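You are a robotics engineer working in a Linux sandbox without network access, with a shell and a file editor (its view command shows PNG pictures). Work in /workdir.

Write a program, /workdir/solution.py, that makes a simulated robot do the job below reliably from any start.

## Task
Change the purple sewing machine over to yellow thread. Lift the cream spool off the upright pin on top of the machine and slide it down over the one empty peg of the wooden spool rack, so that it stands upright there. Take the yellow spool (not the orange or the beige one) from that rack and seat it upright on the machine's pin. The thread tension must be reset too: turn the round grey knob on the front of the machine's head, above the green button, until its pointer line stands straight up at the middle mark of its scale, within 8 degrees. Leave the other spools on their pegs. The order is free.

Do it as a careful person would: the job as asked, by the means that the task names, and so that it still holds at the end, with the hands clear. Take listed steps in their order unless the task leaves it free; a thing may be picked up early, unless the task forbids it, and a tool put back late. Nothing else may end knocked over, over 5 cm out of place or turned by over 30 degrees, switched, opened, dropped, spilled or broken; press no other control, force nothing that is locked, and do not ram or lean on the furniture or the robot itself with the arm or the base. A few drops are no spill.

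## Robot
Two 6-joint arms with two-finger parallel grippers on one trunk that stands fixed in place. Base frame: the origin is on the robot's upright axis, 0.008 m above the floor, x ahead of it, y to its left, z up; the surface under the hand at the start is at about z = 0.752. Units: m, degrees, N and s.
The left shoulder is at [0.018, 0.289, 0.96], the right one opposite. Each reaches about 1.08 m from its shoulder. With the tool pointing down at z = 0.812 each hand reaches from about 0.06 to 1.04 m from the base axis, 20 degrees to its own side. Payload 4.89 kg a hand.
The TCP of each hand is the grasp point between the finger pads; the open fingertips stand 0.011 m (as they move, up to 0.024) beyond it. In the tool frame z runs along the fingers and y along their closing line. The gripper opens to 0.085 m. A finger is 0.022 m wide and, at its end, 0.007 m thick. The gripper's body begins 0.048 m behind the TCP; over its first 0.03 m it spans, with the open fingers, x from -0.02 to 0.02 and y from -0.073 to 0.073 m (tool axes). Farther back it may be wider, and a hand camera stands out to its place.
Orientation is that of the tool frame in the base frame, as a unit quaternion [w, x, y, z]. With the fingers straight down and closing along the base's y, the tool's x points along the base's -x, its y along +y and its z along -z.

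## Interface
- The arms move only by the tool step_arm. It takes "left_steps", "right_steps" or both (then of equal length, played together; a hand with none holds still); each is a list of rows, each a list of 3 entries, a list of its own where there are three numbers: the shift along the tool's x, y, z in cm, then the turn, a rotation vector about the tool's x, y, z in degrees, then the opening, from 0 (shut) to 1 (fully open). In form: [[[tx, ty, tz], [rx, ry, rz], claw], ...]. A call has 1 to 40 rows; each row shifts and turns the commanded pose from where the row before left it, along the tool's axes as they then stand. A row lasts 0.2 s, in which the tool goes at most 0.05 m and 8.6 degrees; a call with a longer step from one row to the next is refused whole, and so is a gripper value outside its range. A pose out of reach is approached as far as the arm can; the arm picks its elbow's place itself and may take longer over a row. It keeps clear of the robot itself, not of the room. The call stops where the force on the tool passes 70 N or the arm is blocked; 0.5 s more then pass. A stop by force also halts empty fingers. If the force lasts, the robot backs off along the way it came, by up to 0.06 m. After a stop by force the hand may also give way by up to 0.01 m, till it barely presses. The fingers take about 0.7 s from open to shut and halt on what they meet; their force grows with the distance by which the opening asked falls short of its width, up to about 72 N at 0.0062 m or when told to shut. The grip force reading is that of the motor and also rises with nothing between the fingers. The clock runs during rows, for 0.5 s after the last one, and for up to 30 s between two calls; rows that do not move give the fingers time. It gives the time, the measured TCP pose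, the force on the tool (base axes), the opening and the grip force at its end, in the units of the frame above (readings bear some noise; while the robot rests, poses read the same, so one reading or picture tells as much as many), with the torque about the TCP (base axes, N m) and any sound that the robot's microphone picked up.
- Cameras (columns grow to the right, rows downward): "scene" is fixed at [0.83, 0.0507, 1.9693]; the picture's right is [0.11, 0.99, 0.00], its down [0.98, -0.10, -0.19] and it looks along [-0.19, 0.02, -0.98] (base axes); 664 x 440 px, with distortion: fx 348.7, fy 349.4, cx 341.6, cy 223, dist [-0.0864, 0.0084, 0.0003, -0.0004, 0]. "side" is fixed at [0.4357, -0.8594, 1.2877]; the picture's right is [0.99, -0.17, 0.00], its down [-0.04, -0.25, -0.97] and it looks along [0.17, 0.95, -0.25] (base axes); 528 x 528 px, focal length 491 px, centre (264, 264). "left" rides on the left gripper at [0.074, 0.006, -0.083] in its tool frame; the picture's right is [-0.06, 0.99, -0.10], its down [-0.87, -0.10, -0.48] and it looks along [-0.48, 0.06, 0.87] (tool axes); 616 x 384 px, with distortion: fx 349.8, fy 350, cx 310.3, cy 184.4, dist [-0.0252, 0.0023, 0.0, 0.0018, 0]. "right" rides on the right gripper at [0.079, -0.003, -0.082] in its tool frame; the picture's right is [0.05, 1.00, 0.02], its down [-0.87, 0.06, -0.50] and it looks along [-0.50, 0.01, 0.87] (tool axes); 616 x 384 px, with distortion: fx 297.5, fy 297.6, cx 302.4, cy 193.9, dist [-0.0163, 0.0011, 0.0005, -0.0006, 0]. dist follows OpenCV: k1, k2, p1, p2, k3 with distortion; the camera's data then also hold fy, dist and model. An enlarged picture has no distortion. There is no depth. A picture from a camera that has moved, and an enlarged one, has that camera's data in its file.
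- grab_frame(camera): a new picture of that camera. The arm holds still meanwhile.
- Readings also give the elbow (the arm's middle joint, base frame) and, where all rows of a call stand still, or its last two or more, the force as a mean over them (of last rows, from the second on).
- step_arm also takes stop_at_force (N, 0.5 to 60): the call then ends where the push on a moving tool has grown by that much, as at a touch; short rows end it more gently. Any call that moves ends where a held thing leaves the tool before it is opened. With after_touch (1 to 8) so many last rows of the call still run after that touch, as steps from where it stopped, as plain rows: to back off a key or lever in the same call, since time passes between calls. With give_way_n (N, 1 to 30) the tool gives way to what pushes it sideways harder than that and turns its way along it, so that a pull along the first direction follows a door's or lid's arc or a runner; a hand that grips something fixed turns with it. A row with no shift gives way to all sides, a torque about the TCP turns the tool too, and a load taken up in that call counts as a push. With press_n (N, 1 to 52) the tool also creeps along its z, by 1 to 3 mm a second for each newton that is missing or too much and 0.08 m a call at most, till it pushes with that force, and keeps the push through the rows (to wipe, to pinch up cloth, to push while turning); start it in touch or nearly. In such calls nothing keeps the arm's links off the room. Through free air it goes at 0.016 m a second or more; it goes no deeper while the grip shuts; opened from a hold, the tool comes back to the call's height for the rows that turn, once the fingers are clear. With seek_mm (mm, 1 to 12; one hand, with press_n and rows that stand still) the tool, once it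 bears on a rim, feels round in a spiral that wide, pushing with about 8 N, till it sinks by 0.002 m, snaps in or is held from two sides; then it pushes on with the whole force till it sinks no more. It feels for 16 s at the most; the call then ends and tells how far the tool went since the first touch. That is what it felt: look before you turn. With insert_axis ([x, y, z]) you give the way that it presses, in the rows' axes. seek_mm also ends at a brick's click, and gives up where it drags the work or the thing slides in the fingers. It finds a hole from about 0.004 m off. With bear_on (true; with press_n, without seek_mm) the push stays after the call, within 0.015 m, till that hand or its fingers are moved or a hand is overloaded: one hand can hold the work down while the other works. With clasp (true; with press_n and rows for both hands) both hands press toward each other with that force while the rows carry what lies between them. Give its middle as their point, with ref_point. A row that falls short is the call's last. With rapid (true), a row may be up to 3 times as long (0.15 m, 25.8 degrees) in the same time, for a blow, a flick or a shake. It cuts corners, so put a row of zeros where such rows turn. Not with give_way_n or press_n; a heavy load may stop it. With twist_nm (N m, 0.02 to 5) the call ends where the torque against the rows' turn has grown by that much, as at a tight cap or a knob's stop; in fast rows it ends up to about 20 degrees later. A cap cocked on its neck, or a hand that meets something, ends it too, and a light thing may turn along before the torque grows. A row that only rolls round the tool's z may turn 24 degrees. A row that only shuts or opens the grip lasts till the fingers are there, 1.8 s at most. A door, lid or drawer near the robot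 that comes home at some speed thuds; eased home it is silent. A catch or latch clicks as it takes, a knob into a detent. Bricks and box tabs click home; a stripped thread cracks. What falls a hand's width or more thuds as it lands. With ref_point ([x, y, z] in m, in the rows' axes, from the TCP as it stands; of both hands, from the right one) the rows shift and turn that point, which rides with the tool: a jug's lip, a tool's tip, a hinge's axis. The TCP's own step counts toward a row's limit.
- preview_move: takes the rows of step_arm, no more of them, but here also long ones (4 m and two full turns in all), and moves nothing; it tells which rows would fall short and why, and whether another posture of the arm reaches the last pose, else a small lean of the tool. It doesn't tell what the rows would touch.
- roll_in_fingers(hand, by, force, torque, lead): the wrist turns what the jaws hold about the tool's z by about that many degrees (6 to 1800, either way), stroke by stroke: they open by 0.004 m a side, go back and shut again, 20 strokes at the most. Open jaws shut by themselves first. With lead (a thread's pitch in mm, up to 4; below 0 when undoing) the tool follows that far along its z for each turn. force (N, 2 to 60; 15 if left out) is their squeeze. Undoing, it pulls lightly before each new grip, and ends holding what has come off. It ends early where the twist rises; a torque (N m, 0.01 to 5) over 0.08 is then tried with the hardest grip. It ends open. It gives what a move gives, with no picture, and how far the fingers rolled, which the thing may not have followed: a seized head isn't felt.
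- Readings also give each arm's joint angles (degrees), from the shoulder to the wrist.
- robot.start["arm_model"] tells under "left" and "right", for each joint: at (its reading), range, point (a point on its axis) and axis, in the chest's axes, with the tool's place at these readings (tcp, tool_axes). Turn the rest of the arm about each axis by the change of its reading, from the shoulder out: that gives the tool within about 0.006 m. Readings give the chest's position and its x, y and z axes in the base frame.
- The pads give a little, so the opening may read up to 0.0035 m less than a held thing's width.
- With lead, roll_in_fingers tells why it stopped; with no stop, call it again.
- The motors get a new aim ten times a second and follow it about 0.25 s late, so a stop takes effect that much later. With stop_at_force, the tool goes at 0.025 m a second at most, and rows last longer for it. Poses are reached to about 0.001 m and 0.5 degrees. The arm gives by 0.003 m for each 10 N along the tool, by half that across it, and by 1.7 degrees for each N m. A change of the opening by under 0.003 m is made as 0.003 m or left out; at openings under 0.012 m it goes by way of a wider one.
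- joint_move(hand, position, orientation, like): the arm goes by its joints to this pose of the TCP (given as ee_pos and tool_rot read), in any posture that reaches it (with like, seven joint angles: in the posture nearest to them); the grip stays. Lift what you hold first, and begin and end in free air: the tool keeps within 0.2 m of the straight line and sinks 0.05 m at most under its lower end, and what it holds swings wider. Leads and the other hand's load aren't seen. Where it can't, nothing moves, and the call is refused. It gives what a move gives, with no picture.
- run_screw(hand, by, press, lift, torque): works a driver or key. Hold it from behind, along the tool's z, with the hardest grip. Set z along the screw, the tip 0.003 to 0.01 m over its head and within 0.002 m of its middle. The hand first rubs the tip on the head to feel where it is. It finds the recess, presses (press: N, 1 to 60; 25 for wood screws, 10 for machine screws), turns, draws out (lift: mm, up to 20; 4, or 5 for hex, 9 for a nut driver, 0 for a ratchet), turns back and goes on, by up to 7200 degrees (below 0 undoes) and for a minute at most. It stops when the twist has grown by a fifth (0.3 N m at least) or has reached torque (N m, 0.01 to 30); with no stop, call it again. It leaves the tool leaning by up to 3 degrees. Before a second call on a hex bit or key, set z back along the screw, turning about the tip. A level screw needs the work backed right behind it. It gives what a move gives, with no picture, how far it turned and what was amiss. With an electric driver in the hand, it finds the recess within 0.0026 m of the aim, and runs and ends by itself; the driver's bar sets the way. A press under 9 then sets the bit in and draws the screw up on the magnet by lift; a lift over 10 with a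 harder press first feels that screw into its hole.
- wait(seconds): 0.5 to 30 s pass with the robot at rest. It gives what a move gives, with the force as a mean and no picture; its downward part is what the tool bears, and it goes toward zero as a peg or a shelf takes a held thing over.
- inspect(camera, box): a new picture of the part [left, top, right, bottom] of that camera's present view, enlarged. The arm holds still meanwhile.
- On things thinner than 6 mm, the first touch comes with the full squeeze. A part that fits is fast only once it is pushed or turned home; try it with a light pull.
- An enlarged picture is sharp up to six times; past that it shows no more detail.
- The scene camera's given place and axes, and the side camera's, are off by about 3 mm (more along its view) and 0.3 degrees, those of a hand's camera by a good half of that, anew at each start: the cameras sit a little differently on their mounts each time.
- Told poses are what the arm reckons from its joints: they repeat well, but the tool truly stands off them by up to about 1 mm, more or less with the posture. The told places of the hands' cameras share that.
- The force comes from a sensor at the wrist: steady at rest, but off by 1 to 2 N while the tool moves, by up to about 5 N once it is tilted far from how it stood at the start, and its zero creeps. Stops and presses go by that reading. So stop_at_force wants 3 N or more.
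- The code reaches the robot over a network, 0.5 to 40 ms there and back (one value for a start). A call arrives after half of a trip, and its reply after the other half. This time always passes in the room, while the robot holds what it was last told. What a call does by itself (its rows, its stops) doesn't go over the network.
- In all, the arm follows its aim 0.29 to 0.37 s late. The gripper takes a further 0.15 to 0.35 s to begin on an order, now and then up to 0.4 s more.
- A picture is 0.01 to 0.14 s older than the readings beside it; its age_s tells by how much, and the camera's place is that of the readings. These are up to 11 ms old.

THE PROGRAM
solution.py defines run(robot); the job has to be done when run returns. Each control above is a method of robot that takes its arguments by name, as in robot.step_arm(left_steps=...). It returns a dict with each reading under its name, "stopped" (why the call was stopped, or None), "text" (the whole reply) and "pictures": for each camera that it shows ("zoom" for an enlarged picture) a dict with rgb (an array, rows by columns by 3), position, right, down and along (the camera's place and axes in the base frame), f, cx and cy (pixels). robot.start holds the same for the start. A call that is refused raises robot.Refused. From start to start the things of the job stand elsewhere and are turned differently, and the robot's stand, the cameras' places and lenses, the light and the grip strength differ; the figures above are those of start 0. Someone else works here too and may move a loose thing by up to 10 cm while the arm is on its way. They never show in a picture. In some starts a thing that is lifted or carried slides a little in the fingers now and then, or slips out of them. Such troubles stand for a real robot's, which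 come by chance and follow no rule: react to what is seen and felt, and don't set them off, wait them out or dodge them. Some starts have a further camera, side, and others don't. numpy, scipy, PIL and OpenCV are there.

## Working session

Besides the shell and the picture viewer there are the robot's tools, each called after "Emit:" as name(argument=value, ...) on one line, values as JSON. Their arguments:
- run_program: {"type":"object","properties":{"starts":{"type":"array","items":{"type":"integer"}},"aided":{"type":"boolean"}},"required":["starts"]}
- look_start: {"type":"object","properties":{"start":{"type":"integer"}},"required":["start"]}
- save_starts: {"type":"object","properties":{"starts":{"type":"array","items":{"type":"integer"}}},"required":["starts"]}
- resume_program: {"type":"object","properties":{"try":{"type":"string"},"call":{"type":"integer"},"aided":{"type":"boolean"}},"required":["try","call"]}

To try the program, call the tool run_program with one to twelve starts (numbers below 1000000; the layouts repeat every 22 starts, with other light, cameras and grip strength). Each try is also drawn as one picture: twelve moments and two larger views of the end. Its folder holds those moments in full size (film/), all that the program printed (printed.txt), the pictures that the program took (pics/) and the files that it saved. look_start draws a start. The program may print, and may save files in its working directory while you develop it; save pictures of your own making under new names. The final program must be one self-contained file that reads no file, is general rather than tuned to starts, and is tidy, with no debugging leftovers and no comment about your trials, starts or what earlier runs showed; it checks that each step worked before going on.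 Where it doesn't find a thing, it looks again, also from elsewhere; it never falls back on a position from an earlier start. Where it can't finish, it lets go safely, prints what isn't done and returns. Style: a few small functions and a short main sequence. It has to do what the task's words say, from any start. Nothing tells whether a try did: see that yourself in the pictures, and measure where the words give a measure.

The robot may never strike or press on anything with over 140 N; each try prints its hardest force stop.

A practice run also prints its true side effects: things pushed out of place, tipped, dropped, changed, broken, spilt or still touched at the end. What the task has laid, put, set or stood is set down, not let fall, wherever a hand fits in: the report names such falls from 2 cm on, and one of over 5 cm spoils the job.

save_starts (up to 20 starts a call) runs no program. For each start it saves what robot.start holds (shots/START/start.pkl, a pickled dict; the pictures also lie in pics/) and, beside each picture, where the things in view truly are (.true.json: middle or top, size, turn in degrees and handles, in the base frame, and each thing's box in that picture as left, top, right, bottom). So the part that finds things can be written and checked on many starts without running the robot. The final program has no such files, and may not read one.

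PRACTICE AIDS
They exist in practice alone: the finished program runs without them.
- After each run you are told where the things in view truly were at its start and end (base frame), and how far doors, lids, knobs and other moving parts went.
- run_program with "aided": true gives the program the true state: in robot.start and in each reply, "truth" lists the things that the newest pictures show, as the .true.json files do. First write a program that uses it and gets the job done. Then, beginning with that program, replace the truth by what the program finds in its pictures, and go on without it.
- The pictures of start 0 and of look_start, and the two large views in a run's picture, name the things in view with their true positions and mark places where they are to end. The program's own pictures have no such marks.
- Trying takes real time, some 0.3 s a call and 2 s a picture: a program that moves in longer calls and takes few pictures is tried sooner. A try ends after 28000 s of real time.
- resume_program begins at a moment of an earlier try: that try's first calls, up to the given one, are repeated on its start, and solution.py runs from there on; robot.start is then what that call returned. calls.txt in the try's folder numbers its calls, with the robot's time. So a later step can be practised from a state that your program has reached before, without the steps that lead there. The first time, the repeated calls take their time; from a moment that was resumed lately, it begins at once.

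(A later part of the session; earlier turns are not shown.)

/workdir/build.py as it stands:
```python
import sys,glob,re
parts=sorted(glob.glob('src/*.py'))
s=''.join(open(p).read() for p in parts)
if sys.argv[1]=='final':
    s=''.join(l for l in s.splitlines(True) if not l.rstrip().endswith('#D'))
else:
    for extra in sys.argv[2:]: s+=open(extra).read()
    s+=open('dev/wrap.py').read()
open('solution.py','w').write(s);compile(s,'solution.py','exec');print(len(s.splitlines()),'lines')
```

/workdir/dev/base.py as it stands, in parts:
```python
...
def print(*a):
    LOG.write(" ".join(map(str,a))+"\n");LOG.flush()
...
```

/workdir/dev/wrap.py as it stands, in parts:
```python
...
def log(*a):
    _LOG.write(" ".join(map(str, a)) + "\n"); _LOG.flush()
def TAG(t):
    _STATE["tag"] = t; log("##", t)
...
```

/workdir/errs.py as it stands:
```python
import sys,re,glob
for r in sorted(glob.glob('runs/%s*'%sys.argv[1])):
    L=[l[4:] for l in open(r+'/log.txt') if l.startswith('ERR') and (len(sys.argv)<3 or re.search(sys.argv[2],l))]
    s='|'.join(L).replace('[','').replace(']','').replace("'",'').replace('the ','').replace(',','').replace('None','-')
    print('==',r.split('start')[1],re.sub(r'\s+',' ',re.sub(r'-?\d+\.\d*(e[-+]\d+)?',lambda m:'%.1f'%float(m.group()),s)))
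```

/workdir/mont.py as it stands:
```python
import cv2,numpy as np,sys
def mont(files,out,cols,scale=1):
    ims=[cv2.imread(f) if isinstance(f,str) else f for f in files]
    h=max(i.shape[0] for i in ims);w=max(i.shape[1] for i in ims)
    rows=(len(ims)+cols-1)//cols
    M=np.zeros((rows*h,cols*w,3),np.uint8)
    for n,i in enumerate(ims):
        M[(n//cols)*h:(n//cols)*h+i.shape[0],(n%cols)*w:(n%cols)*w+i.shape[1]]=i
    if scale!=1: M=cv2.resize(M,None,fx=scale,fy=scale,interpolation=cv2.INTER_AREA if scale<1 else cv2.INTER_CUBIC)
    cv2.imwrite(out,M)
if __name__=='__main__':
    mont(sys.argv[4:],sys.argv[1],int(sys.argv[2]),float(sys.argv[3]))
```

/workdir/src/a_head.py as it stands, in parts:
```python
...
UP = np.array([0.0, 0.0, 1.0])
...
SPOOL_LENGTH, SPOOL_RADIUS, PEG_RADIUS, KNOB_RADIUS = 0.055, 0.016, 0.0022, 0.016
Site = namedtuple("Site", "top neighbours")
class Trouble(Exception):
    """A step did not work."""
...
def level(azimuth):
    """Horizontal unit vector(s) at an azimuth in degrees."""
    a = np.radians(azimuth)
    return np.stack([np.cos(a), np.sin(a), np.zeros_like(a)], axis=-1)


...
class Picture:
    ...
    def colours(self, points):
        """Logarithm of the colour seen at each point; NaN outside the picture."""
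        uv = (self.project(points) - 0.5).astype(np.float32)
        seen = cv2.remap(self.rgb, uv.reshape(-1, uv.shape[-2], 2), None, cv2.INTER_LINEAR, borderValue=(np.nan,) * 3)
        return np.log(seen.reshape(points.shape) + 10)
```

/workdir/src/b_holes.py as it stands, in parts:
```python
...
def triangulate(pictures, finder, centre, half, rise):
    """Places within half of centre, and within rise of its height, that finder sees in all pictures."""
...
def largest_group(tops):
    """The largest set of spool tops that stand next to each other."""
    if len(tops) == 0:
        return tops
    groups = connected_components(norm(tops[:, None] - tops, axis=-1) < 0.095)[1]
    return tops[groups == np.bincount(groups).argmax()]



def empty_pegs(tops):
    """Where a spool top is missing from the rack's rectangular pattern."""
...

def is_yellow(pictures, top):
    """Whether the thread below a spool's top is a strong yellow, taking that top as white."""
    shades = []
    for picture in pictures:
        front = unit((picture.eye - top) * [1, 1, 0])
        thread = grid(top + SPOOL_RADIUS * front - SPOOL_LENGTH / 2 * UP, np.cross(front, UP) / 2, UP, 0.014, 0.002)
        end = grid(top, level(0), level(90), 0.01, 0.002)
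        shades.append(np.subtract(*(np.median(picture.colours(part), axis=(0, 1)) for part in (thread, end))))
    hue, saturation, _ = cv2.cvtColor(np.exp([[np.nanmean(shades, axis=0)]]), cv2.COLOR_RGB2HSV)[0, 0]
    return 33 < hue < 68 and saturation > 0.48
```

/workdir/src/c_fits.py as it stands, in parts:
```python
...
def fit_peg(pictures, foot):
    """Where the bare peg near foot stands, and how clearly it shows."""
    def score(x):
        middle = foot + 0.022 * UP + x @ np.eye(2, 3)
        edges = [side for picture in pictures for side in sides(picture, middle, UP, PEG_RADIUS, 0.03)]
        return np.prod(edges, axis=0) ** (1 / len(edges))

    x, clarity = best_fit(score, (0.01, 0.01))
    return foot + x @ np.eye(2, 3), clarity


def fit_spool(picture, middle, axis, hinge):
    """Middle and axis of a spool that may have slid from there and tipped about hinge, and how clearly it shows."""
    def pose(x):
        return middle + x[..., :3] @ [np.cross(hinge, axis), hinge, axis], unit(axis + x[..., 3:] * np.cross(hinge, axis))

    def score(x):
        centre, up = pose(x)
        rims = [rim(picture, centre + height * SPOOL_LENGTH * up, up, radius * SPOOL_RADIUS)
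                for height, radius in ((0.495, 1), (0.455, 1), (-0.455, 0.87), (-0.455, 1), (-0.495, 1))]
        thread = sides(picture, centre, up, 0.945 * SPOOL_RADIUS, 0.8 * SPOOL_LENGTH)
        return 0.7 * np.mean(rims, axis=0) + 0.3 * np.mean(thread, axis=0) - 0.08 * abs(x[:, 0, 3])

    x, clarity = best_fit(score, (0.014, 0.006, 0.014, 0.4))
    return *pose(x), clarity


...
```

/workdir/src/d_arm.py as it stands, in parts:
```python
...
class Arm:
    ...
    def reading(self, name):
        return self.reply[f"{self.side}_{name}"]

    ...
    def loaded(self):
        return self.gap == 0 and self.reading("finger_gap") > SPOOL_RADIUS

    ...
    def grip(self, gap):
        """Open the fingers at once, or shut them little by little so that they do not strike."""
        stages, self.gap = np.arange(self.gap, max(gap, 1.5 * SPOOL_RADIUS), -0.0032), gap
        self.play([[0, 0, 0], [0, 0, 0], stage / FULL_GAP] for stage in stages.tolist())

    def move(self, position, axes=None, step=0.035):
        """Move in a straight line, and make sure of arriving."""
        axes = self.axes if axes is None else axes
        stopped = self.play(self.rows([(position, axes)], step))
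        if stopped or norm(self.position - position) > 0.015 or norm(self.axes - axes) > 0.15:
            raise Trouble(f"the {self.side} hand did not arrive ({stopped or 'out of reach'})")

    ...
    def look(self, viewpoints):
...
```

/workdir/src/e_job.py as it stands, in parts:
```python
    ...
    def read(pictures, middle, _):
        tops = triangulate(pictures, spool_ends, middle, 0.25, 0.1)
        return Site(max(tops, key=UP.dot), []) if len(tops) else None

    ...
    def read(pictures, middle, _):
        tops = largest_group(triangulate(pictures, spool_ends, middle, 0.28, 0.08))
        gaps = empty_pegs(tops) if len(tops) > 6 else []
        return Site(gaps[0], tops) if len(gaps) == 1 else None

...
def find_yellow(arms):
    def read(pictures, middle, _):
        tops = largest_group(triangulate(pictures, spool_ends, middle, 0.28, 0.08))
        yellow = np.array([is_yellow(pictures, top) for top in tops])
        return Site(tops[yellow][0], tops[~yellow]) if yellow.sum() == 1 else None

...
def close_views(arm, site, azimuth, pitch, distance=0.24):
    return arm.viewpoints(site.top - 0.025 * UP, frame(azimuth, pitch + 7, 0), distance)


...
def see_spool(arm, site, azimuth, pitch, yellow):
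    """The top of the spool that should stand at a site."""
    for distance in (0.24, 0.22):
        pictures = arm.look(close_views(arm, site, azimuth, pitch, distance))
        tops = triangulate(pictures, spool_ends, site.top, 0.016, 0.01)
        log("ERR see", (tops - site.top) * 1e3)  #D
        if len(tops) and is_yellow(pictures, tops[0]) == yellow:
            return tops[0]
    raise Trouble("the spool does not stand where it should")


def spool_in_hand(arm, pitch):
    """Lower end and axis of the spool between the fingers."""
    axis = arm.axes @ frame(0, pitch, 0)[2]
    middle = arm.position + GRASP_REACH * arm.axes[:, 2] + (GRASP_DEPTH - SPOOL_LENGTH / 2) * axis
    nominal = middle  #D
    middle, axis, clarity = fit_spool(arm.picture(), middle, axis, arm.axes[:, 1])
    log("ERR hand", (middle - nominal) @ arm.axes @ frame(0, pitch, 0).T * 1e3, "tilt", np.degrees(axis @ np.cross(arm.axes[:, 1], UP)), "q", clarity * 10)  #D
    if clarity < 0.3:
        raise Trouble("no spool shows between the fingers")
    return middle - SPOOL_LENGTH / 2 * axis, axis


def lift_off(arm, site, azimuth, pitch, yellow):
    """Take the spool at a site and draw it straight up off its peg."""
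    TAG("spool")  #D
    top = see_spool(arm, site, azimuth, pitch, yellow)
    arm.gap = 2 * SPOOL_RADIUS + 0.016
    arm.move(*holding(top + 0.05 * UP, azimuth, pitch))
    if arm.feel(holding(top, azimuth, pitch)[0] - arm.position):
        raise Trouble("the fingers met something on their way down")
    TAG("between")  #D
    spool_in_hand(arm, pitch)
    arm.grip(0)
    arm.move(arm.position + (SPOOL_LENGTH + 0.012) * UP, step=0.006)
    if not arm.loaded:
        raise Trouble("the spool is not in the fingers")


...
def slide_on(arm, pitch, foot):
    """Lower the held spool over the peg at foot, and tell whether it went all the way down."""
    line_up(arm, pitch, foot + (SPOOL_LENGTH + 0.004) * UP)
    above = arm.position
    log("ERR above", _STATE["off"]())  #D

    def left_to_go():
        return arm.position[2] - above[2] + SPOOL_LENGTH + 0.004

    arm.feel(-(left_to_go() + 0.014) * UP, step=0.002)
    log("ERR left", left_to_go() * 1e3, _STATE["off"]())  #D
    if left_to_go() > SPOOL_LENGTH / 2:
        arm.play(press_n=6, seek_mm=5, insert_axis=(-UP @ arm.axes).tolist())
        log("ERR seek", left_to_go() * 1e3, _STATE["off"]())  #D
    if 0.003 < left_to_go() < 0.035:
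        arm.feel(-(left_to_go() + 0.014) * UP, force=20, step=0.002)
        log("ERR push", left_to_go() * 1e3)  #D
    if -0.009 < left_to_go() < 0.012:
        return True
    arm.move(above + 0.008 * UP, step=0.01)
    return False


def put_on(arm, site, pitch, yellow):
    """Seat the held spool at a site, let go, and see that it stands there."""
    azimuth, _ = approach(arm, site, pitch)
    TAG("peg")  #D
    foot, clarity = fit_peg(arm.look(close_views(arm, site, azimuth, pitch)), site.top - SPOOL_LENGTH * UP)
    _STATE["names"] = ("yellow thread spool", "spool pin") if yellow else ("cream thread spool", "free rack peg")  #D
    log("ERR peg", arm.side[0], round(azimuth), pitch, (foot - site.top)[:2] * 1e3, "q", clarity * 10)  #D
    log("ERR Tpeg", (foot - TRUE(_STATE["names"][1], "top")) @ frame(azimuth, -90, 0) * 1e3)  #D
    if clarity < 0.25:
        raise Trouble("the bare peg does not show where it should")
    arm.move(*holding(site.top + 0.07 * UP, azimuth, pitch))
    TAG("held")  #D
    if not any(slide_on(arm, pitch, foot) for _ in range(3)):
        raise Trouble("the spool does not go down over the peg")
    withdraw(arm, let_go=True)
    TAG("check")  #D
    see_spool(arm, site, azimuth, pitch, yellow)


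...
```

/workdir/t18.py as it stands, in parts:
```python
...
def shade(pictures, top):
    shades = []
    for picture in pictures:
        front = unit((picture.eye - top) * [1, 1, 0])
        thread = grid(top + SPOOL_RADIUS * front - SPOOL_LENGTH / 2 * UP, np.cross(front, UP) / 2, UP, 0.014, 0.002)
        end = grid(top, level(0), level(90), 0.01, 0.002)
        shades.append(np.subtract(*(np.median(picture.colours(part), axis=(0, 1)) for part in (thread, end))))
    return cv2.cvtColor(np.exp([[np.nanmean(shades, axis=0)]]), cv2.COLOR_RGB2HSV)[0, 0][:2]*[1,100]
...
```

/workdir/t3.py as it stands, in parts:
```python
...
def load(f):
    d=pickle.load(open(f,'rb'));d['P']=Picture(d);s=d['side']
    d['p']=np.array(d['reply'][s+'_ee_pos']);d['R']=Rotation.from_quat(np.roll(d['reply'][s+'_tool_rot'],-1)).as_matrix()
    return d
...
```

```bash
cd /workdir && cat t18.py; cat t3.py | head -40; ls dev; ls runs | tail -30 | tr '\n' ' '
```

```text
from t3 import *
from multiprocessing import Pool
def shade(pictures, top):
    shades = []
    for picture in pictures:
        front = unit((picture.eye - top) * [1, 1, 0])
        thread = grid(top + SPOOL_RADIUS * front - SPOOL_LENGTH / 2 * UP, np.cross(front, UP) / 2, UP, 0.014, 0.002)
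        end = grid(top, level(0), level(90), 0.01, 0.002)
        shades.append(np.subtract(*(np.median(picture.colours(part), axis=(0, 1)) for part in (thread, end))))
    return cv2.cvtColor(np.exp([[np.nanmean(shades, axis=0)]]), cv2.COLOR_RGB2HSV)[0, 0][:2]*[1,100]
def one(r):
    G=lambda t:[load(f)['P'] for f in sorted(glob.glob(r+'/*_'+t+'_*.pkl'))]
    aim=lambda p,d:p.eye+d*np.array([0,-0.28,1])@p.axes
    o={}
    P=G('thetensionknob')[:3]
    if not P: return
    az=bearing(load(sorted(glob.glob(r+'/*thetensionknob*'))[0])['R'][:,2])
    b=triangulate(P,green_buttons,aim(P[1],0.41),0.3,0.1)
    f,a,c=fit_knob(P,b[0]+0.06*UP,az,0.03)
    o['nbut']=len(b);o['butdz']=(b[0]-aim(P[1],0.41))[2]*1e3;o['farc']=c*100;o['fara']=a;o['faroff']=abs((f-b[0]-0.06*UP)).max()*1e3
    P=G('thespoolonthemachine')[:3];t=triangulate(P,spool_ends,aim(P[1],0.41),0.25,0.1);o['npin']=len(t)
    for n in('theemptypeg','theyellowspool'):
        P=G(n)[:3];t=largest_group(triangulate(P,spool_ends,aim(P[1],0.41),0.28,0.08));o[n]=len(t)
    S=np.array([shade(P,x) for x in t]);y=(S[:,0]>33)&(S[:,0]<68)&(S[:,1]>48)
    o['Yh'],o['Ys']=S[y][0];o['otherH']=S[~y&(S[:,1]>48)&(S[:,0]<50),0].max();o['otherS']=max([0,*S[~y&(S[:,0]>28)&(S[:,0]<75),1]])
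    for n in('spool','check'):
      for i,c in enumerate('cy'):
        P=G(n)[3*i:3*i+3];t=triangulate(P,spool_ends,aim(P[1],0.24)+0.025*UP,0.022,0.01)
        o[n+c+'H'],o[n+c+'S']=shade(P,t[0])
    return o
if __name__=='__main__':
    X=[x for x in Pool(2).map(one,sorted(glob.glob('runs/01[789]*'))) if x]
    for k in X[0]:
        v=np.sort([x[k] for x in X]);print(k,v[[0,1,len(v)//2,-2,-1]],end=' | ')
exec(open('src/a_head.py').read()+open('src/b_holes.py').read()+open('src/c_fits.py').read())
import pickle,glob,time,sys
from mont import mont
np.set_printoptions(precision=1,suppress=True,linewidth=200)
P=dict(w=0.0035,sat=0.3,strat='rand1bin',pop=40,it=100)
PEG_RADIUS,SPOOL_RADIUS,THREAD_RADIUS,SPOOL_LENGTH,FLANGE=0.0023,0.016,0.0152,0.055,0.002
def load(f):
    d=pickle.load(open(f,'rb'));d['P']=Picture(d);s=d['side']
    d['p']=np.array(d['reply'][s+'_ee_pos']);d['R']=Rotation.from_quat(np.roll(d['reply'][s+'_tool_rot'],-1)).as_matrix()
    return d
def draw(d,c,up,Z=3):
    p=d['P'];im=cv2.resize(np.uint8(255*(d['rgb'][:,:,::-1]/255)**0.6),None,fx=Z,fy=Z,interpolation=cv2.INTER_CUBIC)
    a=unit(np.cross(up,p.eye-c));f=np.cross(a,up);t=np.linspace(-1.57,1.57,13)[:,None]
    pts=[c+h*up+SPOOL_RADIUS*(np.sin(t)*a+np.cos(t)*f) for h in (-SPOOL_LENGTH/2,-SPOOL_LENGTH/2+FLANGE,SPOOL_LENGTH/2-FLANGE,SPOOL_LENGTH/2)]+[c+t*0.014*up+s*THREAD_RADIUS*a for s in (-1,1)]
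    for u,v in p.project(np.vstack(pts))*Z: cv2.circle(im,(int(u),int(v)),1,(0,0,255),-1)
    u=int(p.project(c)[0]*Z)
    return im[-1:-260*Z:-1,u+70*Z:u-70*Z:-1]
if __name__=='__main__':
    ims=[]
    for r in sorted(glob.glob('runs/009*')):
        for s,name in (('left','cream thread spool'),('right','yellow thread spool')):
            fs=sorted(glob.glob(f'{r}/p*_held_{s}.pkl'))
            if len(fs)<3: continue
            d=load(fs[2]);T=d['truth'][name];t0=time.time()
            c,up,q=fit_spool(d['P'],d['p']-0.012*UP,UP,d['R'][:,1])
            B=np.array([np.cross(d['R'][:,1],UP),d['R'][:,1],UP])
            print(r[-2:],s,B@(c-T['centre'])*1e3,'tilt %.1f'%np.degrees(up@B[0]),T['tilt'],'q %.2f t %.1f'%(q,time.time()-t0))
            ims.append(draw(d,c,up))
    mont(ims[:4],'my/a.png',4)
base.py
e1.py
e2.py
e3.py
e4.py
e5.py
e6.py
e7.py
wrap.py
016_start1027 017_start1012 017_start1015 017_start1021 017_start1022 017_start1033 018_start2200 018_start2201 018_start2202 018_start2203 018_start2204 018_start2205 018_start2206 018_start2207 018_start2208 018_start2209 018_start2210 018_start2211 019_start2209 019_start2212 019_start2213 019_start2214 019_start2215 019_start2216 019_start2217 019_start2218 019_start2219 019_start2220 019_start2221 019_start2231 
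```

```bash
cd /workdir && cat > t19.py <<'E'
from t18 import *
def two(r):
    G=lambda t:[load(f)['P'] for f in sorted(glob.glob(r+'/*_'+t+'_*.pkl'))]
    aim=lambda p,d:p.eye+d*np.array([0,-0.28,1])@p.axes
    P=G('theyellowspool')[:3]
    if len(P)<3: return
    t=largest_group(triangulate(P,spool_ends,aim(P[1],0.41),0.28,0.08))
    S=np.array([shade(P,x) for x in t])
    S=S[(S[:,0]>10)&(S[:,0]<100)]
    return r[-4:],np.rint(S[np.argsort(-S[:,1])]).astype(int).tolist()
if __name__=='__main__':
    for x in Pool(2).map(two,sorted(glob.glob('runs/01[789]*'))):
        if x: print(x[0],' '.join('%d/%d'%tuple(s) for s in x[1]))
E
python t19.py 2>/dev/null
```

```text
1012 26/73 43/67 26/40 35/32 92/27 31/17 44/17 26/6
1015 24/71 42/68 26/39 34/31 87/29 32/18 44/14 22/6
1021 24/68 43/65 25/37 34/29 90/27 26/16 43/14 15/4
1022 23/69 41/65 25/39 33/31 91/29 46/14 27/14 32/5
1033 29/69 10/65 45/64 29/37 37/29 89/26 34/17 45/12 22/3
2200 23/67 40/64 25/37 33/31 82/27 30/21 41/15 28/6 26/5
2201 26/69 43/66 27/38 35/29 88/27 31/15 49/13 31/4
2202 27/74 46/69 28/38 36/33 89/28 32/16 52/12 30/4
2203 24/64 42/60 26/38 34/30 84/25 30/19 45/13 26/5 11/1
2204 25/68 42/64 26/37 34/30 85/26 29/18 47/12 17/4
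2205 25/67 42/63 27/39 35/32 84/29 29/18 47/12 26/5
2206 23/69 39/67 24/38 33/32 79/28 26/19 47/14 24/4
2207 28/67 46/62 30/35 37/28 93/24 45/19 31/15 35/9
2208 27/79 44/76 28/44 36/36 87/31 31/17 50/15 33/5
2210 21/60 41/58 24/31 32/26 80/25 43/13 23/12 24/6
2211 22/65 42/62 23/36 31/28 90/27 27/15 43/14 22/4
2209 23/60 42/56 27/32 85/25 32/24 44/14 27/13 22/5
2212 25/80 42/78 26/48 34/39 82/35 29/21 53/15 30/5
2213 26/76 43/72 27/43 34/35 90/30 31/19 49/14 30/6
2214 27/72 43/69 30/40 36/33 86/28 28/19 52/13 33/5
2215 24/67 41/64 25/37 32/30 86/28 29/17 46/14 33/5
2216 21/63 41/60 23/36 32/29 89/28 27/12 49/11 39/3
2217 19/64 38/62 21/36 30/30 79/27 24/18 45/12 25/4
2218 38/66 18/63 23/35 29/30 78/29 29/17 46/15 23/6
2219 39/70 22/70 24/39 32/32 75/30 27/20 42/16 22/6
2220 22/73 40/72 24/43 32/35 84/32 28/21 46/15 29/5
2221 23/63 41/60 24/30 33/26 83/25 45/12 28/12 25/4
2231 23/65 42/60 26/36 32/28 88/27 30/17 41/14 18/6
```

```bash
cd /workdir && cp -r src src_019 && python - <<'E'
import re
def sub(f,a,b):
    s=open(f).read(); assert s.count(a)==1,(f,a,s.count(a)); open(f,'w').write(s.replace(a,b))
sub('src/b_holes.py','''def is_yellow(pictures, top):
    """Whether the thread below a spool's top is a strong yellow, taking that top as white."""''','''def yellowness(pictures, top):
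    """How strong a yellow the thread below a spool's top is, taking that top as white; 0 for other colours."""''')
sub('src/b_holes.py','return 33 < hue < 68 and saturation > 0.48','return saturation * hue / 60 if 33 < hue < 68 and saturation > 0.42 else 0')
sub('src/b_holes.py','argmax()]\n\n\n\ndef empty','argmax()]\n\n\ndef empty')
sub('src/e_job.py','''        yellow = np.array([is_yellow(pictures, top) for top in tops])
        return Site(tops[yellow][0], tops[~yellow]) if yellow.sum() == 1 else None''','''        yellow = [yellowness(pictures, top) for top in tops]
        return Site(tops[np.argmax(yellow)], np.delete(tops, np.argmax(yellow), axis=0)) if any(yellow) else None''')
sub('src/e_job.py','is_yellow(pictures, tops[0]) == yellow','bool(yellowness(pictures, tops[0])) == yellow')
sub('src/e_job.py','site.top, 0.016, 0.01)','site.top, 0.022, 0.012)')
sub('src/e_job.py','''    TAG("between")  #D
    spool_in_hand(arm, pitch)
    arm.grip(0)
    arm.move(arm.position + (SPOOL_LENGTH + 0.012) * UP, step=0.006)
    if not arm.loaded:''','''    arm.grip(0)
    if arm.loaded:
        arm.move(arm.position + (SPOOL_LENGTH + 0.012) * UP, step=0.006)
    if not arm.loaded:''')
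sub('src/e_job.py','if 0.003 < left_to_go() < 0.035','if 0.005 < left_to_go() < 0.035')
sub('src/d_arm.py','self.gap == 0 and self.reading("finger_gap") > SPOOL_RADIUS','self.gap == 0 and abs(self.reading("finger_gap") - 2 * SPOOL_RADIUS) < 0.007')
sub('src/c_fits.py','(0.01, 0.01))','(0.015, 0.015))')
sub('src/c_fits.py','(0.014, 0.006, 0.014, 0.4)','(0.014, 0.008, 0.014, 0.4)')
E
python errs.py 01[89] '^ERR (left|seek|push)' | cut -c1-150; grep -h "gap 0.0[12]" runs/019*/log.txt | grep -o "gap [0-9.]*" | sort | uniq -c | awk '{printf "%s:%s ",$3,$1}'
```

```text
== 2200 left 38.9 -0.6 -0.0 |seek 15.5 -0.6 -0.2 |push 14.5 |left -0.5 0.3 -0.2 |left -1.1 -1.7 -0.2 
== 2201 left 38.4 -0.4 -0.7 |seek -1.3 -1.4 0.1 |left 49.0 -0.1 0.0 |seek -0.3 -0.4 0.5 
== 2202 left 41.2 0.4 0.5 |seek 1.2 -0.6 0.5 |left -0.8 -0.3 -0.4 
== 2203 left 39.7 -0.5 0.5 |seek 0.7 -2.6 -0.1 |left 21.9 0.0 -0.0 |push 0.6 
== 2204 left -1.9 -1.4 0.5 |left 1.6 -0.8 0.0 
== 2205 left -0.1 -1.0 0.0 |left 2.3 -0.3 -0.3 
== 2206 left 39.9 0.7 -0.4 |seek 0.1 -2.9 -0.8 |left -0.2 -1.5 -0.6 
== 2207 left 40.9 -0.0 -0.5 |seek 1.3 -1.1 0.1 |left 50.4 0.2 0.4 |seek 0.5 -1.9 -0.0 
== 2208 left 39.9 0.1 0.3 |seek -0.3 -2.3 -0.7 |left 48.4 -0.2 0.2 |seek -1.3 -1.0 -0.2 
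== 2209 left 42.8 -0.6 0.5 |seek 2.9 -1.9 -0.0 
== 2210 left 40.1 -0.0 -0.7 |seek 0.2 -2.4 -0.7 |left 50.8 -0.3 -1.0 |seek 0.6 -1.3 -0.6 
== 2211 left -0.4 -0.8 0.3 |left 27.5 -0.6 -0.4 |push 26.5 |left 50.0 0.2 -0.3 |seek 0.4 -0.2 -0.5 
== 2209 left 2.5 -0.7 -0.9 |left -1.0 -1.1 -0.3 
== 2212 left 38.8 0.5 -0.6 |seek -0.6 -0.7 0.3 |left 30.6 0.5 -0.3 |seek 1.0 1.6 -0.4 
== 2213 left 3.4 0.0 -0.2 |push 3.3 |left 1.5 -1.2 0.4 
== 2214 left 5.5 -0.6 0.2 |push 5.1 |left -0.6 -1.0 -0.4 
== 2215 left 41.3 -0.0 0.6 |seek 1.6 -2.0 0.1 |left 2.9 -0.6 -0.0 
== 2216 left 40.8 0.1 -0.3 |seek 1.0 -1.0 -5.6 |left -0.1 -0.8 -0.5 
== 2217 left 11.7 -0.3 0.5 |push -0.6 |left 28.5 0.5 -0.4 |seek -0.6 1.7 -0.5 
== 2218 left -2.4 0.7 -0.1 |left 0.1 -0.4 -0.3 
== 2219 left 43.0 -0.1 -0.8 |seek 4.5 -0.9 -0.0 |push 4.5 |left 4.0 -0.9 -0.3 |push 4.0 
== 2220 left 37.9 0.4 0.5 |seek -1.5 0.4 -0.5 |left 0.9 -1.6 -0.1 
== 2221 left 5.7 -0.2 -0.0 |push 1.4 |left -1.7 -0.5 -0.1 
== 2231 left 0.5 -0.0 0.7 |left -0.0 -0.5 -0.7 
0.0295:23 0.0296:30 0.0297:25 0.0299:9 
```

```bash
cd /workdir && python - <<'E'
def sub(f,a,b):
    s=open(f).read(); assert s.count(a)==1,(f,a,s.count(a)); open(f,'w').write(s.replace(a,b))
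sub('src/d_arm.py','abs(self.reading("finger_gap") - 2 * SPOOL_RADIUS) < 0.007','SPOOL_RADIUS < self.reading("finger_gap") < 2.4 * SPOOL_RADIUS')
E
cat > t20.py <<'E'
from t18 import *
def two(r):
    G=lambda t:[load(f) for f in sorted(glob.glob(r+'/*_'+t+'_*.pkl'))]
    aim=lambda p,d:p.eye+d*np.array([0,-0.28,1])@p.axes
    rng=np.random.default_rng(1);out=[]
    D=G('peg')
    for i in range(0,len(D),3):
        P=[d['P'] for d in D[i:i+3]]
        foot=aim(P[1],0.24)+(0.025-0.055)*UP
        f0,q0=fit_peg(P,foot)
        e=[]
        for k in range(4):
            f,q=fit_peg(P,f0+rng.uniform(-1,1,3)*[0.012,0.012,0.004]);e.append(norm((f-f0)[:2])*1e3)
        # peg outside the window
        qs=[fit_peg(P,f0+0.025*level(a))[1] for a in (0,90,180,270)]
        out.append([max(e),q0*100,max(qs)*100,norm(f0-foot)*1e3])
    return out
if __name__=='__main__':
    X=np.array(sum(Pool(2).map(two,sorted(glob.glob('runs/01[89]*'))),[]))
    print(np.sort(X,axis=0)[[0,1,2,len(X)//2,-3,-2,-1]].T)
E
time python t20.py 2>/dev/null
```

```text
[[ 0.   0.1  0.1  0.1  0.4  0.5  0.5]
 [36.2 39.8 40.9 67.7 76.  77.7 77.8]
 [25.9 27.2 28.8 35.1 40.1 40.4 40.7]
 [ 0.4  0.4  0.5  1.8  7.3  8.2  8.6]]
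real	0m40.734s
user	1m18.105s
sys	0m0.296s
```

```bash
cd /workdir && cat > t21.py <<'E'
from t18 import *
def two(r):
    G=lambda t:[load(f)['P'] for f in sorted(glob.glob(r+'/*_'+t+'_*.pkl'))]
    aim=lambda p,d:p.eye+d*np.array([0,-0.28,1])@p.axes
    P=G('theemptypeg')[:3];t=largest_group(triangulate(P,spool_ends,aim(P[1],0.41),0.28,0.08));top=empty_pegs(t)[0]
    P=G('peg')[:3]
    if len(P)<3: return ''
    t0=time.time()
    tops=triangulate(P,spool_ends,top,0.1,0.05)
    d=np.sort(norm(tops[:,None]-t,axis=-1).min(axis=1))*1e3
    f,q=fit_peg(P,top-0.055*UP)
    P=G('peg')[-3:];q2=fit_peg(P,aim(P[1],0.24)+(0.025-0.055)*UP)[1]
    return '%s %s q %.2f %.2f'%(r[-4:],np.rint(d).astype(int),q,q2)
if __name__=='__main__':
    print('\n'.join(Pool(2).map(two,sorted(glob.glob('runs/01[789]*')))))
E
time python t21.py 2>/dev/null
```

```text
1012 [] q 0.41 0.61
1015 [2] q 0.57 0.72
1021 [3] q 0.66 0.63
1022 [] q 0.45 0.74
1033 [2 3] q 0.69 0.66
2200 [] q 0.73 0.68
2201 [] q 0.36 0.65
2202 [2] q 0.43 0.70
2203 [1] q 0.55 0.74
2204 [] q 0.57 0.76
2205 [] q 0.53 0.69
2206 [1] q 0.56 0.72
2207 [2] q 0.54 0.69
2208 [1] q 0.55 0.74
2209 [] q 0.40 0.40
2210 [] q 0.47 0.70
2211 [3] q 0.67 0.73
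2209 [5] q 0.68 0.65
2212 [] q 0.46 0.74
2213 [3] q 0.51 0.78
2214 [] q 0.47 0.76
2215 [2] q 0.41 0.70
2216 [6] q 0.57 0.78
2217 [] q 0.50 0.70
2218 [2] q 0.52 0.72
2219 [5] q 0.50 0.70
2220 [2] q 0.51 0.75
2221 [8 8] q 0.73 0.62
2231 [3] q 0.73 0.71
real	0m10.746s
user	0m17.130s
sys	0m1.849s
```

```bash
cd /workdir && cat > t21.py <<'E'
from t18 import *
def two(r):
    G=lambda t:[load(f)['P'] for f in sorted(glob.glob(r+'/*_'+t+'_*.pkl'))]
    aim=lambda p,d:p.eye+d*np.array([0,-0.28,1])@p.axes
    P=G('theemptypeg')[:3];t=largest_group(triangulate(P,spool_ends,aim(P[1],0.41),0.28,0.08));top=empty_pegs(t)[0]
    P=G('peg')[:3]
    if len(P)<3: return ''
    rng=np.random.default_rng(int(r[-4:]))
    def n(shift):
        return sum(len(triangulate(pair,spool_ends,x+shift,0.014,0.014)) for x in t for pair in (P[:2],P[1:]))
    return '%s:%d%s'%(r[-4:],n(0),[n(rng.uniform(0.02,0.1)*level(rng.uniform(0,360))) for _ in range(4)])
if __name__=='__main__':
    print(' '.join(Pool(2).map(two,sorted(glob.glob('runs/01[789]*')))).replace(', ',''))
E
time python t21.py 2>/dev/null
```

```text
1012:5[0000] 1015:15[0000] 1021:6[0000] 1022:10[0000] 1033:15[00014] 2200:8[0000] 2201:15[0000] 2202:9[0000] 2203:7[0000] 2204:8[0000] 2205:11[10000] 2206:9[0000] 2207:9[0000] 2208:9[0000] 2209:6[0004] 2210:12[0000] 2211:4[0000] 2209:6[0000] 2212:10[0000] 2213:16[0000] 2214:11[0001] 2215:9[0000] 2216:8[0000] 2217:14[0000] 2218:9[0000] 2219:15[0080] 2220:9[0000] 2221:22[01600] 2231:5[0000]
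real	0m17.411s
user	0m28.133s
sys	0m2.358s
```

```bash
cd /workdir && python - <<'E'
def sub(f,a,b):
    s=open(f).read(); assert s.count(a)==1,(f,a,s.count(a)); open(f,'w').write(s.replace(a,b))
sub('src/e_job.py','''def spool_in_hand(arm, pitch):''','''def see_peg(arm, site, azimuth, pitch):
    """The foot of the bare peg that should stand at a site."""
    pictures = arm.look(close_views(arm, site, azimuth, pitch))
    unmoved = [len(triangulate(pair, spool_ends, top, 0.016, 0.016))
               for top in site.neighbours for pair in (pictures[:2], pictures[1:])]
    foot, clarity = fit_peg(pictures, site.top - SPOOL_LENGTH * UP)
    log("ERR peg", arm.side[0], round(azimuth), pitch, (foot - site.top)[:2] * 1e3, "q", clarity * 10, sum(unmoved))  #D
    if clarity < 0.25 or (unmoved and not any(unmoved)):
        raise Trouble("the bare peg does not show where it should")
    return foot


def spool_in_hand(arm, pitch):''')
sub('src/e_job.py','''    foot, clarity = fit_peg(arm.look(close_views(arm, site, azimuth, pitch)), site.top - SPOOL_LENGTH * UP)
''','''    foot = see_peg(arm, site, azimuth, pitch)
''')
sub('src/e_job.py','''    log("ERR peg", arm.side[0], round(azimuth), pitch, (foot - site.top)[:2] * 1e3, "q", clarity * 10)  #D
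''','')
sub('src/e_job.py','''    if clarity < 0.25:
        raise Trouble("the bare peg does not show where it should")
''','')
E
cat > dev/f1.py <<'E'


_n = {}
def _once(k):
    _n[k] = _n.get(k, 0) + 1
    return _n[k] == 1
_ov = overviews
def overviews(arms, area):
    for i, p in enumerate(_ov(arms, area)):
        if i == 0: p.rgb[:] = 20
        yield p
_fe, _fy = find_empty_peg, find_yellow
def find_empty_peg(arms):
    s = _fe(arms); d = np.array([0.025, 0.03, 0]) * _once('fe')
    return Site(s.top + d, s.neighbours + d)
def find_yellow(arms):
    s = _fy(arms); d = np.array([-0.025, 0.08, 0]) * _once('fy')
    return Site(s.top + d, s.neighbours + d)
E
cat > dev/f2.py <<'E'


_fp = fit_peg
def fit_peg(p, f):
    return _fp(p, f)[0], 0.1
E
python build.py dev dev/f1.py
```

```text
762 lines
```

Emit:
run_program(starts=[2200,2209,2215])

```text
start 2200: the program ran to its end; ended at 355 s after 330 calls; force stops 0; side effects: none; picture: runs/020_start2200/film.png
truly, at the start (base frame, m): cream thread spool middle [0.994, 0.03, 1.025], turned -90.0 degrees; free rack peg top [0.428, 0.217, 0.763], turned -90.0 degrees; yellow thread spool middle [0.498, -0.13, 0.821], turned 65.0 degrees; spool pin top [0.994, 0.03, 0.998], turned -90.0 degrees; tension dial middle [0.937, 0.237, 0.94], turned to -38.0 degrees (shut -40.0, open 40.0); teal thread spool middle [0.496, 0.218, 0.821], turned 169.0 degrees; blue thread spool middle [0.497, 0.16, 0.821], turned -154.0 degrees
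truly, at the end (base frame, m): cream thread spool middle [0.433, 0.217, 0.791], turned -175.0 degrees; free rack peg top [0.433, 0.217, 0.763], turned -90.0 degrees; yellow thread spool middle [0.993, 0.03, 1.025], turned 77.0 degrees; spool pin top [0.994, 0.03, 0.998], turned -90.0 degrees; tension dial middle [0.937, 0.237, 0.94], turned to -0.9 degrees (shut -40.0, open 40.0)
truly, parts that move: tension dial turns from -40 (shut) to 40 (open) degrees: -38 at the start, -38 to -0.9 on the way, -0.9 at the end; needle button slides from 0 (shut) to 3 (open) mm: -0 at the start, -0 to -0 on the way, -0 at the end; speed control slides from -32 (shut) to 32 (open) mm: 0 at the start, 0 to 0 on the way, 0 at the end; thread take-up slides from -2 (shut) to 36 (open) mm: -0 at the start, -0 to -0 on the way, -0 at the end; winder spindle turns from 0 (shut) to 360 (open) degrees: 0 at the start, 0 to 0 on the way, 0 at the end; start-stop button slides from 0 (shut) to 3 (open) mm: -0 at the start, -0 to -0 on the way, -0 at the end; bobbin winder lever turns from 0 (shut) to 35 (open) degrees: 0 at the start, 0 to 0 on the way, 0 at the end; reset button slides from 0 (shut) to 3 (open) mm: -0 at the start, -0 to -0 on the way, -0 at the end
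Setback: the bare peg does not show where it should.
Setback: the spool does not stand where it should.

start 2209: the program ran to its end; ended at 345 s after 360 calls; force stops 0; side effects: none; picture: runs/020_start2209/film.png
truly, at the start (base frame, m): cream thread spool middle [0.88, 0.126, 1.042], turned -83.0 degrees; free rack peg top [0.326, 0.389, 0.78], turned -73.0 degrees; yellow thread spool middle [0.495, 0.077, 0.838], turned 128.0 degrees; spool pin top [0.88, 0.126, 1.014], turned -83.0 degrees; tension dial middle [0.798, 0.325, 0.956], turned to -38.0 degrees (shut -40.0, open 40.0); orange thread spool middle [0.478, 0.133, 0.838], turned 11.0 degrees; green thread spool middle [0.43, 0.057, 0.808], turned 149.0 degrees
truly, at the end (base frame, m): cream thread spool middle [0.327, 0.388, 0.808], turned 8.0 degrees; free rack peg top [0.326, 0.389, 0.78], turned -73.0 degrees; yellow thread spool middle [0.88, 0.126, 1.042], turned 93.0 degrees; spool pin top [0.88, 0.126, 1.014], turned -83.0 degrees; tension dial middle [0.798, 0.325, 0.956], turned to 0.0 degrees (shut -40.0, open 40.0); teal thread spool middle [0.391, 0.409, 0.838], turned -174.0 degrees; blue thread spool middle [0.408, 0.354, 0.838], turned -137.0 degrees; marker cap middle [0.521, 0.761, 0.773], turned -75.0 degrees; fabric marker middle [0.574, 0.776, 0.773], turned -75.0 degrees
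truly, parts that move: tension dial turns from -40 (shut) to 40 (open) degrees: -38 at the start, -38 to 0 on the way, 0 at the end; speed control slides from -32 (shut) to 32 (open) mm: 0 at the start, 0 to 0 on the way, 0 at the end; needle button slides from 0 (shut) to 3 (open) mm: -0 at the start, -0 to -0 on the way, -0 at the end; winder spindle turns from 0 (shut) to 360 (open) degrees: 0 at the start, 0 to 0 on the way, 0 at the end; bobbin winder lever turns from 0 (shut) to 35 (open) degrees: 0 at the start, 0 to 0 on the way, 0 at the end; hand wheel turns from 0 (shut) to 360 (open) degrees: 0 at the start, 0 to 0 on the way, 0 at the end; reset button slides from 0 (shut) to 3 (open) mm: -0 at the start, -0 to -0 on the way, -0 at the end; needle light button slides from 0 (shut) to 3 (open) mm: -0 at the start, -0 to -0 on the way, -0 at the end
Setback: the bare peg does not show where it should.
Setback: the spool does not stand where it should.

start 2215: the program ran to its end; ended at 412 s after 384 calls; force stops 0; side effects: none; picture: runs/020_start2215/film.png
truly, at the start (base frame, m): cream thread spool middle [0.918, -0.002, 1.042], turned -91.0 degrees; free rack peg top [0.365, 0.194, 0.78], turned -91.0 degrees; yellow thread spool middle [0.429, -0.155, 0.838], turned -72.0 degrees; spool pin top [0.918, -0.002, 1.014], turned -91.0 degrees; tension dial middle [0.865, 0.206, 0.956], turned to -38.0 degrees (shut -40.0, open 40.0); orange thread spool middle [0.43, -0.097, 0.838], turned -7.0 degrees; red thread spool middle [0.43, -0.039, 0.838], turned -44.0 degrees; pink thread spool middle [0.431, 0.019, 0.838], turned -81.0 degrees; green thread spool middle [0.361, -0.154, 0.808], turned 131.0 degrees;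 brown thread spool middle [0.362, -0.096, 0.808], turned 94.0 degrees; beige thread spool middle [0.362, -0.038, 0.808], turned 57.0 degrees; purple thread spool middle [0.432, 0.077, 0.838], turned -118.0 degrees
truly, at the end (base frame, m): cream thread spool middle [0.365, 0.192, 0.808], turned -64.0 degrees; free rack peg top [0.365, 0.191, 0.78], turned -91.0 degrees; yellow thread spool middle [0.917, -0.003, 1.042], turned -59.0 degrees; spool pin top [0.918, -0.002, 1.014], turned -91.0 degrees; tension dial middle [0.865, 0.206, 0.956], turned to -0.0 degrees (shut -40.0, open 40.0); spent reel middle [0.615, -0.454, 0.79], turned -43.0 degrees; scrap bowl middle [0.602, -0.448, 0.792], turned -43.0 degrees; spent reel middle [0.591, -0.438, 0.79], turned -43.0 degrees; marker cap middle [0.651, 0.677, 0.773], turned -83.0 degrees
truly, parts that move: tension dial turns from -40 (shut) to 40 (open) degrees: -38 at the start, -38 to -0 on the way, -0 at the end; needle button slides from 0 (shut) to 3 (open) mm: -0 at the start, -0 to -0 on the way, -0 at the end; speed control slides from -32 (shut) to 32 (open) mm: 0 at the start, 0 to 0 on the way, 0 at the end; winder spindle turns from 0 (shut) to 360 (open) degrees: 0 at the start, 0 to 0 on the way, 0 at the end; bobbin winder lever turns from 0 (shut) to 35 (open) degrees: 0 at the start, 0 to 0 on the way, 0 at the end; reset button slides from 0 (shut) to 3 (open) mm: -0 at the start, -0 to -0 on the way, -0 at the end; needle light button slides from 0 (shut) to 3 (open) mm: -0 at the start, -0 to -0 on the way, -0 at the end; hand wheel turns from 0 (shut) to 360 (open) degrees: 0 at the start, 0 to 0 on the way, 0 at the end
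Setback: the bare peg does not show where it should.
Setback: the spool does not stand where it should.
```

```bash
cd /workdir && python build.py dev dev/f2.py
```

```text
749 lines
```

Emit:
run_program(starts=[2200,2209])

```text
start 2200: the program ran to its end; ended at 251 s after 230 calls; force stops 0; side effects: none; picture: runs/021_start2200/film.png
truly, at the start (base frame, m): cream thread spool middle [0.994, 0.03, 1.025], turned -90.0 degrees; free rack peg top [0.428, 0.217, 0.763], turned -90.0 degrees; yellow thread spool middle [0.498, -0.13, 0.821], turned 65.0 degrees; spool pin top [0.994, 0.03, 0.998], turned -90.0 degrees; tension dial middle [0.937, 0.237, 0.94], turned to -38.0 degrees (shut -40.0, open 40.0); teal thread spool middle [0.496, 0.218, 0.821], turned 169.0 degrees; blue thread spool middle [0.497, 0.16, 0.821], turned -154.0 degrees
truly, at the end (base frame, m): cream thread spool middle [0.7, 0.128, 0.786], turned -84.0 degrees; free rack peg top [0.428, 0.217, 0.763], turned -90.0 degrees; yellow thread spool middle [0.498, -0.13, 0.821], turned 65.0 degrees; spool pin top [0.994, 0.03, 0.998], turned -90.0 degrees; tension dial middle [0.937, 0.237, 0.94], turned to -0.4 degrees (shut -40.0, open 40.0)
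truly, parts that move: tension dial turns from -40 (shut) to 40 (open) degrees: -38 at the start, -38 to -0.4 on the way, -0.4 at the end; speed control slides from -32 (shut) to 32 (open) mm: 0 at the start, 0 to 0 on the way, 0 at the end; needle button slides from 0 (shut) to 3 (open) mm: -0 at the start, -0 to -0 on the way, -0 at the end; thread take-up slides from -2 (shut) to 36 (open) mm: -0 at the start, -0 to -0 on the way, -0 at the end; winder spindle turns from 0 (shut) to 360 (open) degrees: 0 at the start, 0 to 0 on the way, 0 at the end; start-stop button slides from 0 (shut) to 3 (open) mm: -0 at the start, -0 to -0 on the way, -0 at the end; bobbin winder lever turns from 0 (shut) to 35 (open) degrees: 0 at the start, 0 to 0 on the way, 0 at the end; presser foot lever turns from 0 (shut) to 50 (open) degrees: -0 at the start, -0 to -0 on the way, -0 at the end
Setback: the bare peg does not show where it should.
Setback: the bare peg does not show where it should.
Setback: the bare peg does not show where it should.
Setback: the bare peg does not show where it should.
Not done: changing the thread; the cream spool is not on the rack.

start 2209: the program ran to its end; ended at 243 s after 268 calls; force stops 0; side effects: none; picture: runs/021_start2209/film.png
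truly, at the start (base frame, m): cream thread spool middle [0.88, 0.126, 1.042], turned -83.0 degrees; free rack peg top [0.326, 0.389, 0.78], turned -73.0 degrees; yellow thread spool middle [0.495, 0.077, 0.838], turned 128.0 degrees; spool pin top [0.88, 0.126, 1.014], turned -83.0 degrees; tension dial middle [0.798, 0.325, 0.956], turned to -38.0 degrees (shut -40.0, open 40.0); orange thread spool middle [0.478, 0.133, 0.838], turned 11.0 degrees; green thread spool middle [0.43, 0.057, 0.808], turned 149.0 degrees
truly, at the end (base frame, m): cream thread spool middle [0.603, 0.259, 0.8], turned -73.0 degrees; free rack peg top [0.326, 0.389, 0.78], turned -73.0 degrees; yellow thread spool middle [0.495, 0.077, 0.838], turned 128.0 degrees; spool pin top [0.88, 0.126, 1.014], turned -83.0 degrees; tension dial middle [0.798, 0.325, 0.956], turned to -0.5 degrees (shut -40.0, open 40.0); teal thread spool middle [0.39, 0.409, 0.838], turned -174.0 degrees; blue thread spool middle [0.408, 0.354, 0.838], turned -137.0 degrees; marker cap middle [0.521, 0.761, 0.773], turned -75.0 degrees; fabric marker middle [0.574, 0.776, 0.773], turned -75.0 degrees
truly, parts that move: tension dial turns from -40 (shut) to 40 (open) degrees: -38 at the start, -38 to -0.5 on the way, -0.5 at the end; speed control slides from -32 (shut) to 32 (open) mm: 0 at the start, 0 to 0 on the way, 0 at the end; needle button slides from 0 (shut) to 3 (open) mm: -0 at the start, -0 to -0 on the way, -0 at the end; winder spindle turns from 0 (shut) to 360 (open) degrees: 0 at the start, 0 to 0 on the way, 0 at the end; bobbin winder lever turns from 0 (shut) to 35 (open) degrees: 0 at the start, 0 to 0 on the way, 0 at the end; thread take-up slides from -2 (shut) to 36 (open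) mm: -0 at the start, -0 to -0 on the way, -0 at the end; hand wheel turns from 0 (shut) to 360 (open) degrees: 0 at the start, 0 to 0 on the way, 0 at the end; reset button slides from 0 (shut) to 3 (open) mm: -0 at the start, -0 to -0 on the way, -0 at the end
Setback: the bare peg does not show where it should.
Setback: the bare peg does not show where it should.
Setback: the bare peg does not show where it should.
Setback: the bare peg does not show where it should.
Not done: changing the thread; the cream spool is not on the rack.
```

```bash
cd /workdir && python build.py dev && df -h . | tail -1
```

```text
744 lines
/dev/vda        252G  5.2G   76G   7% /
```

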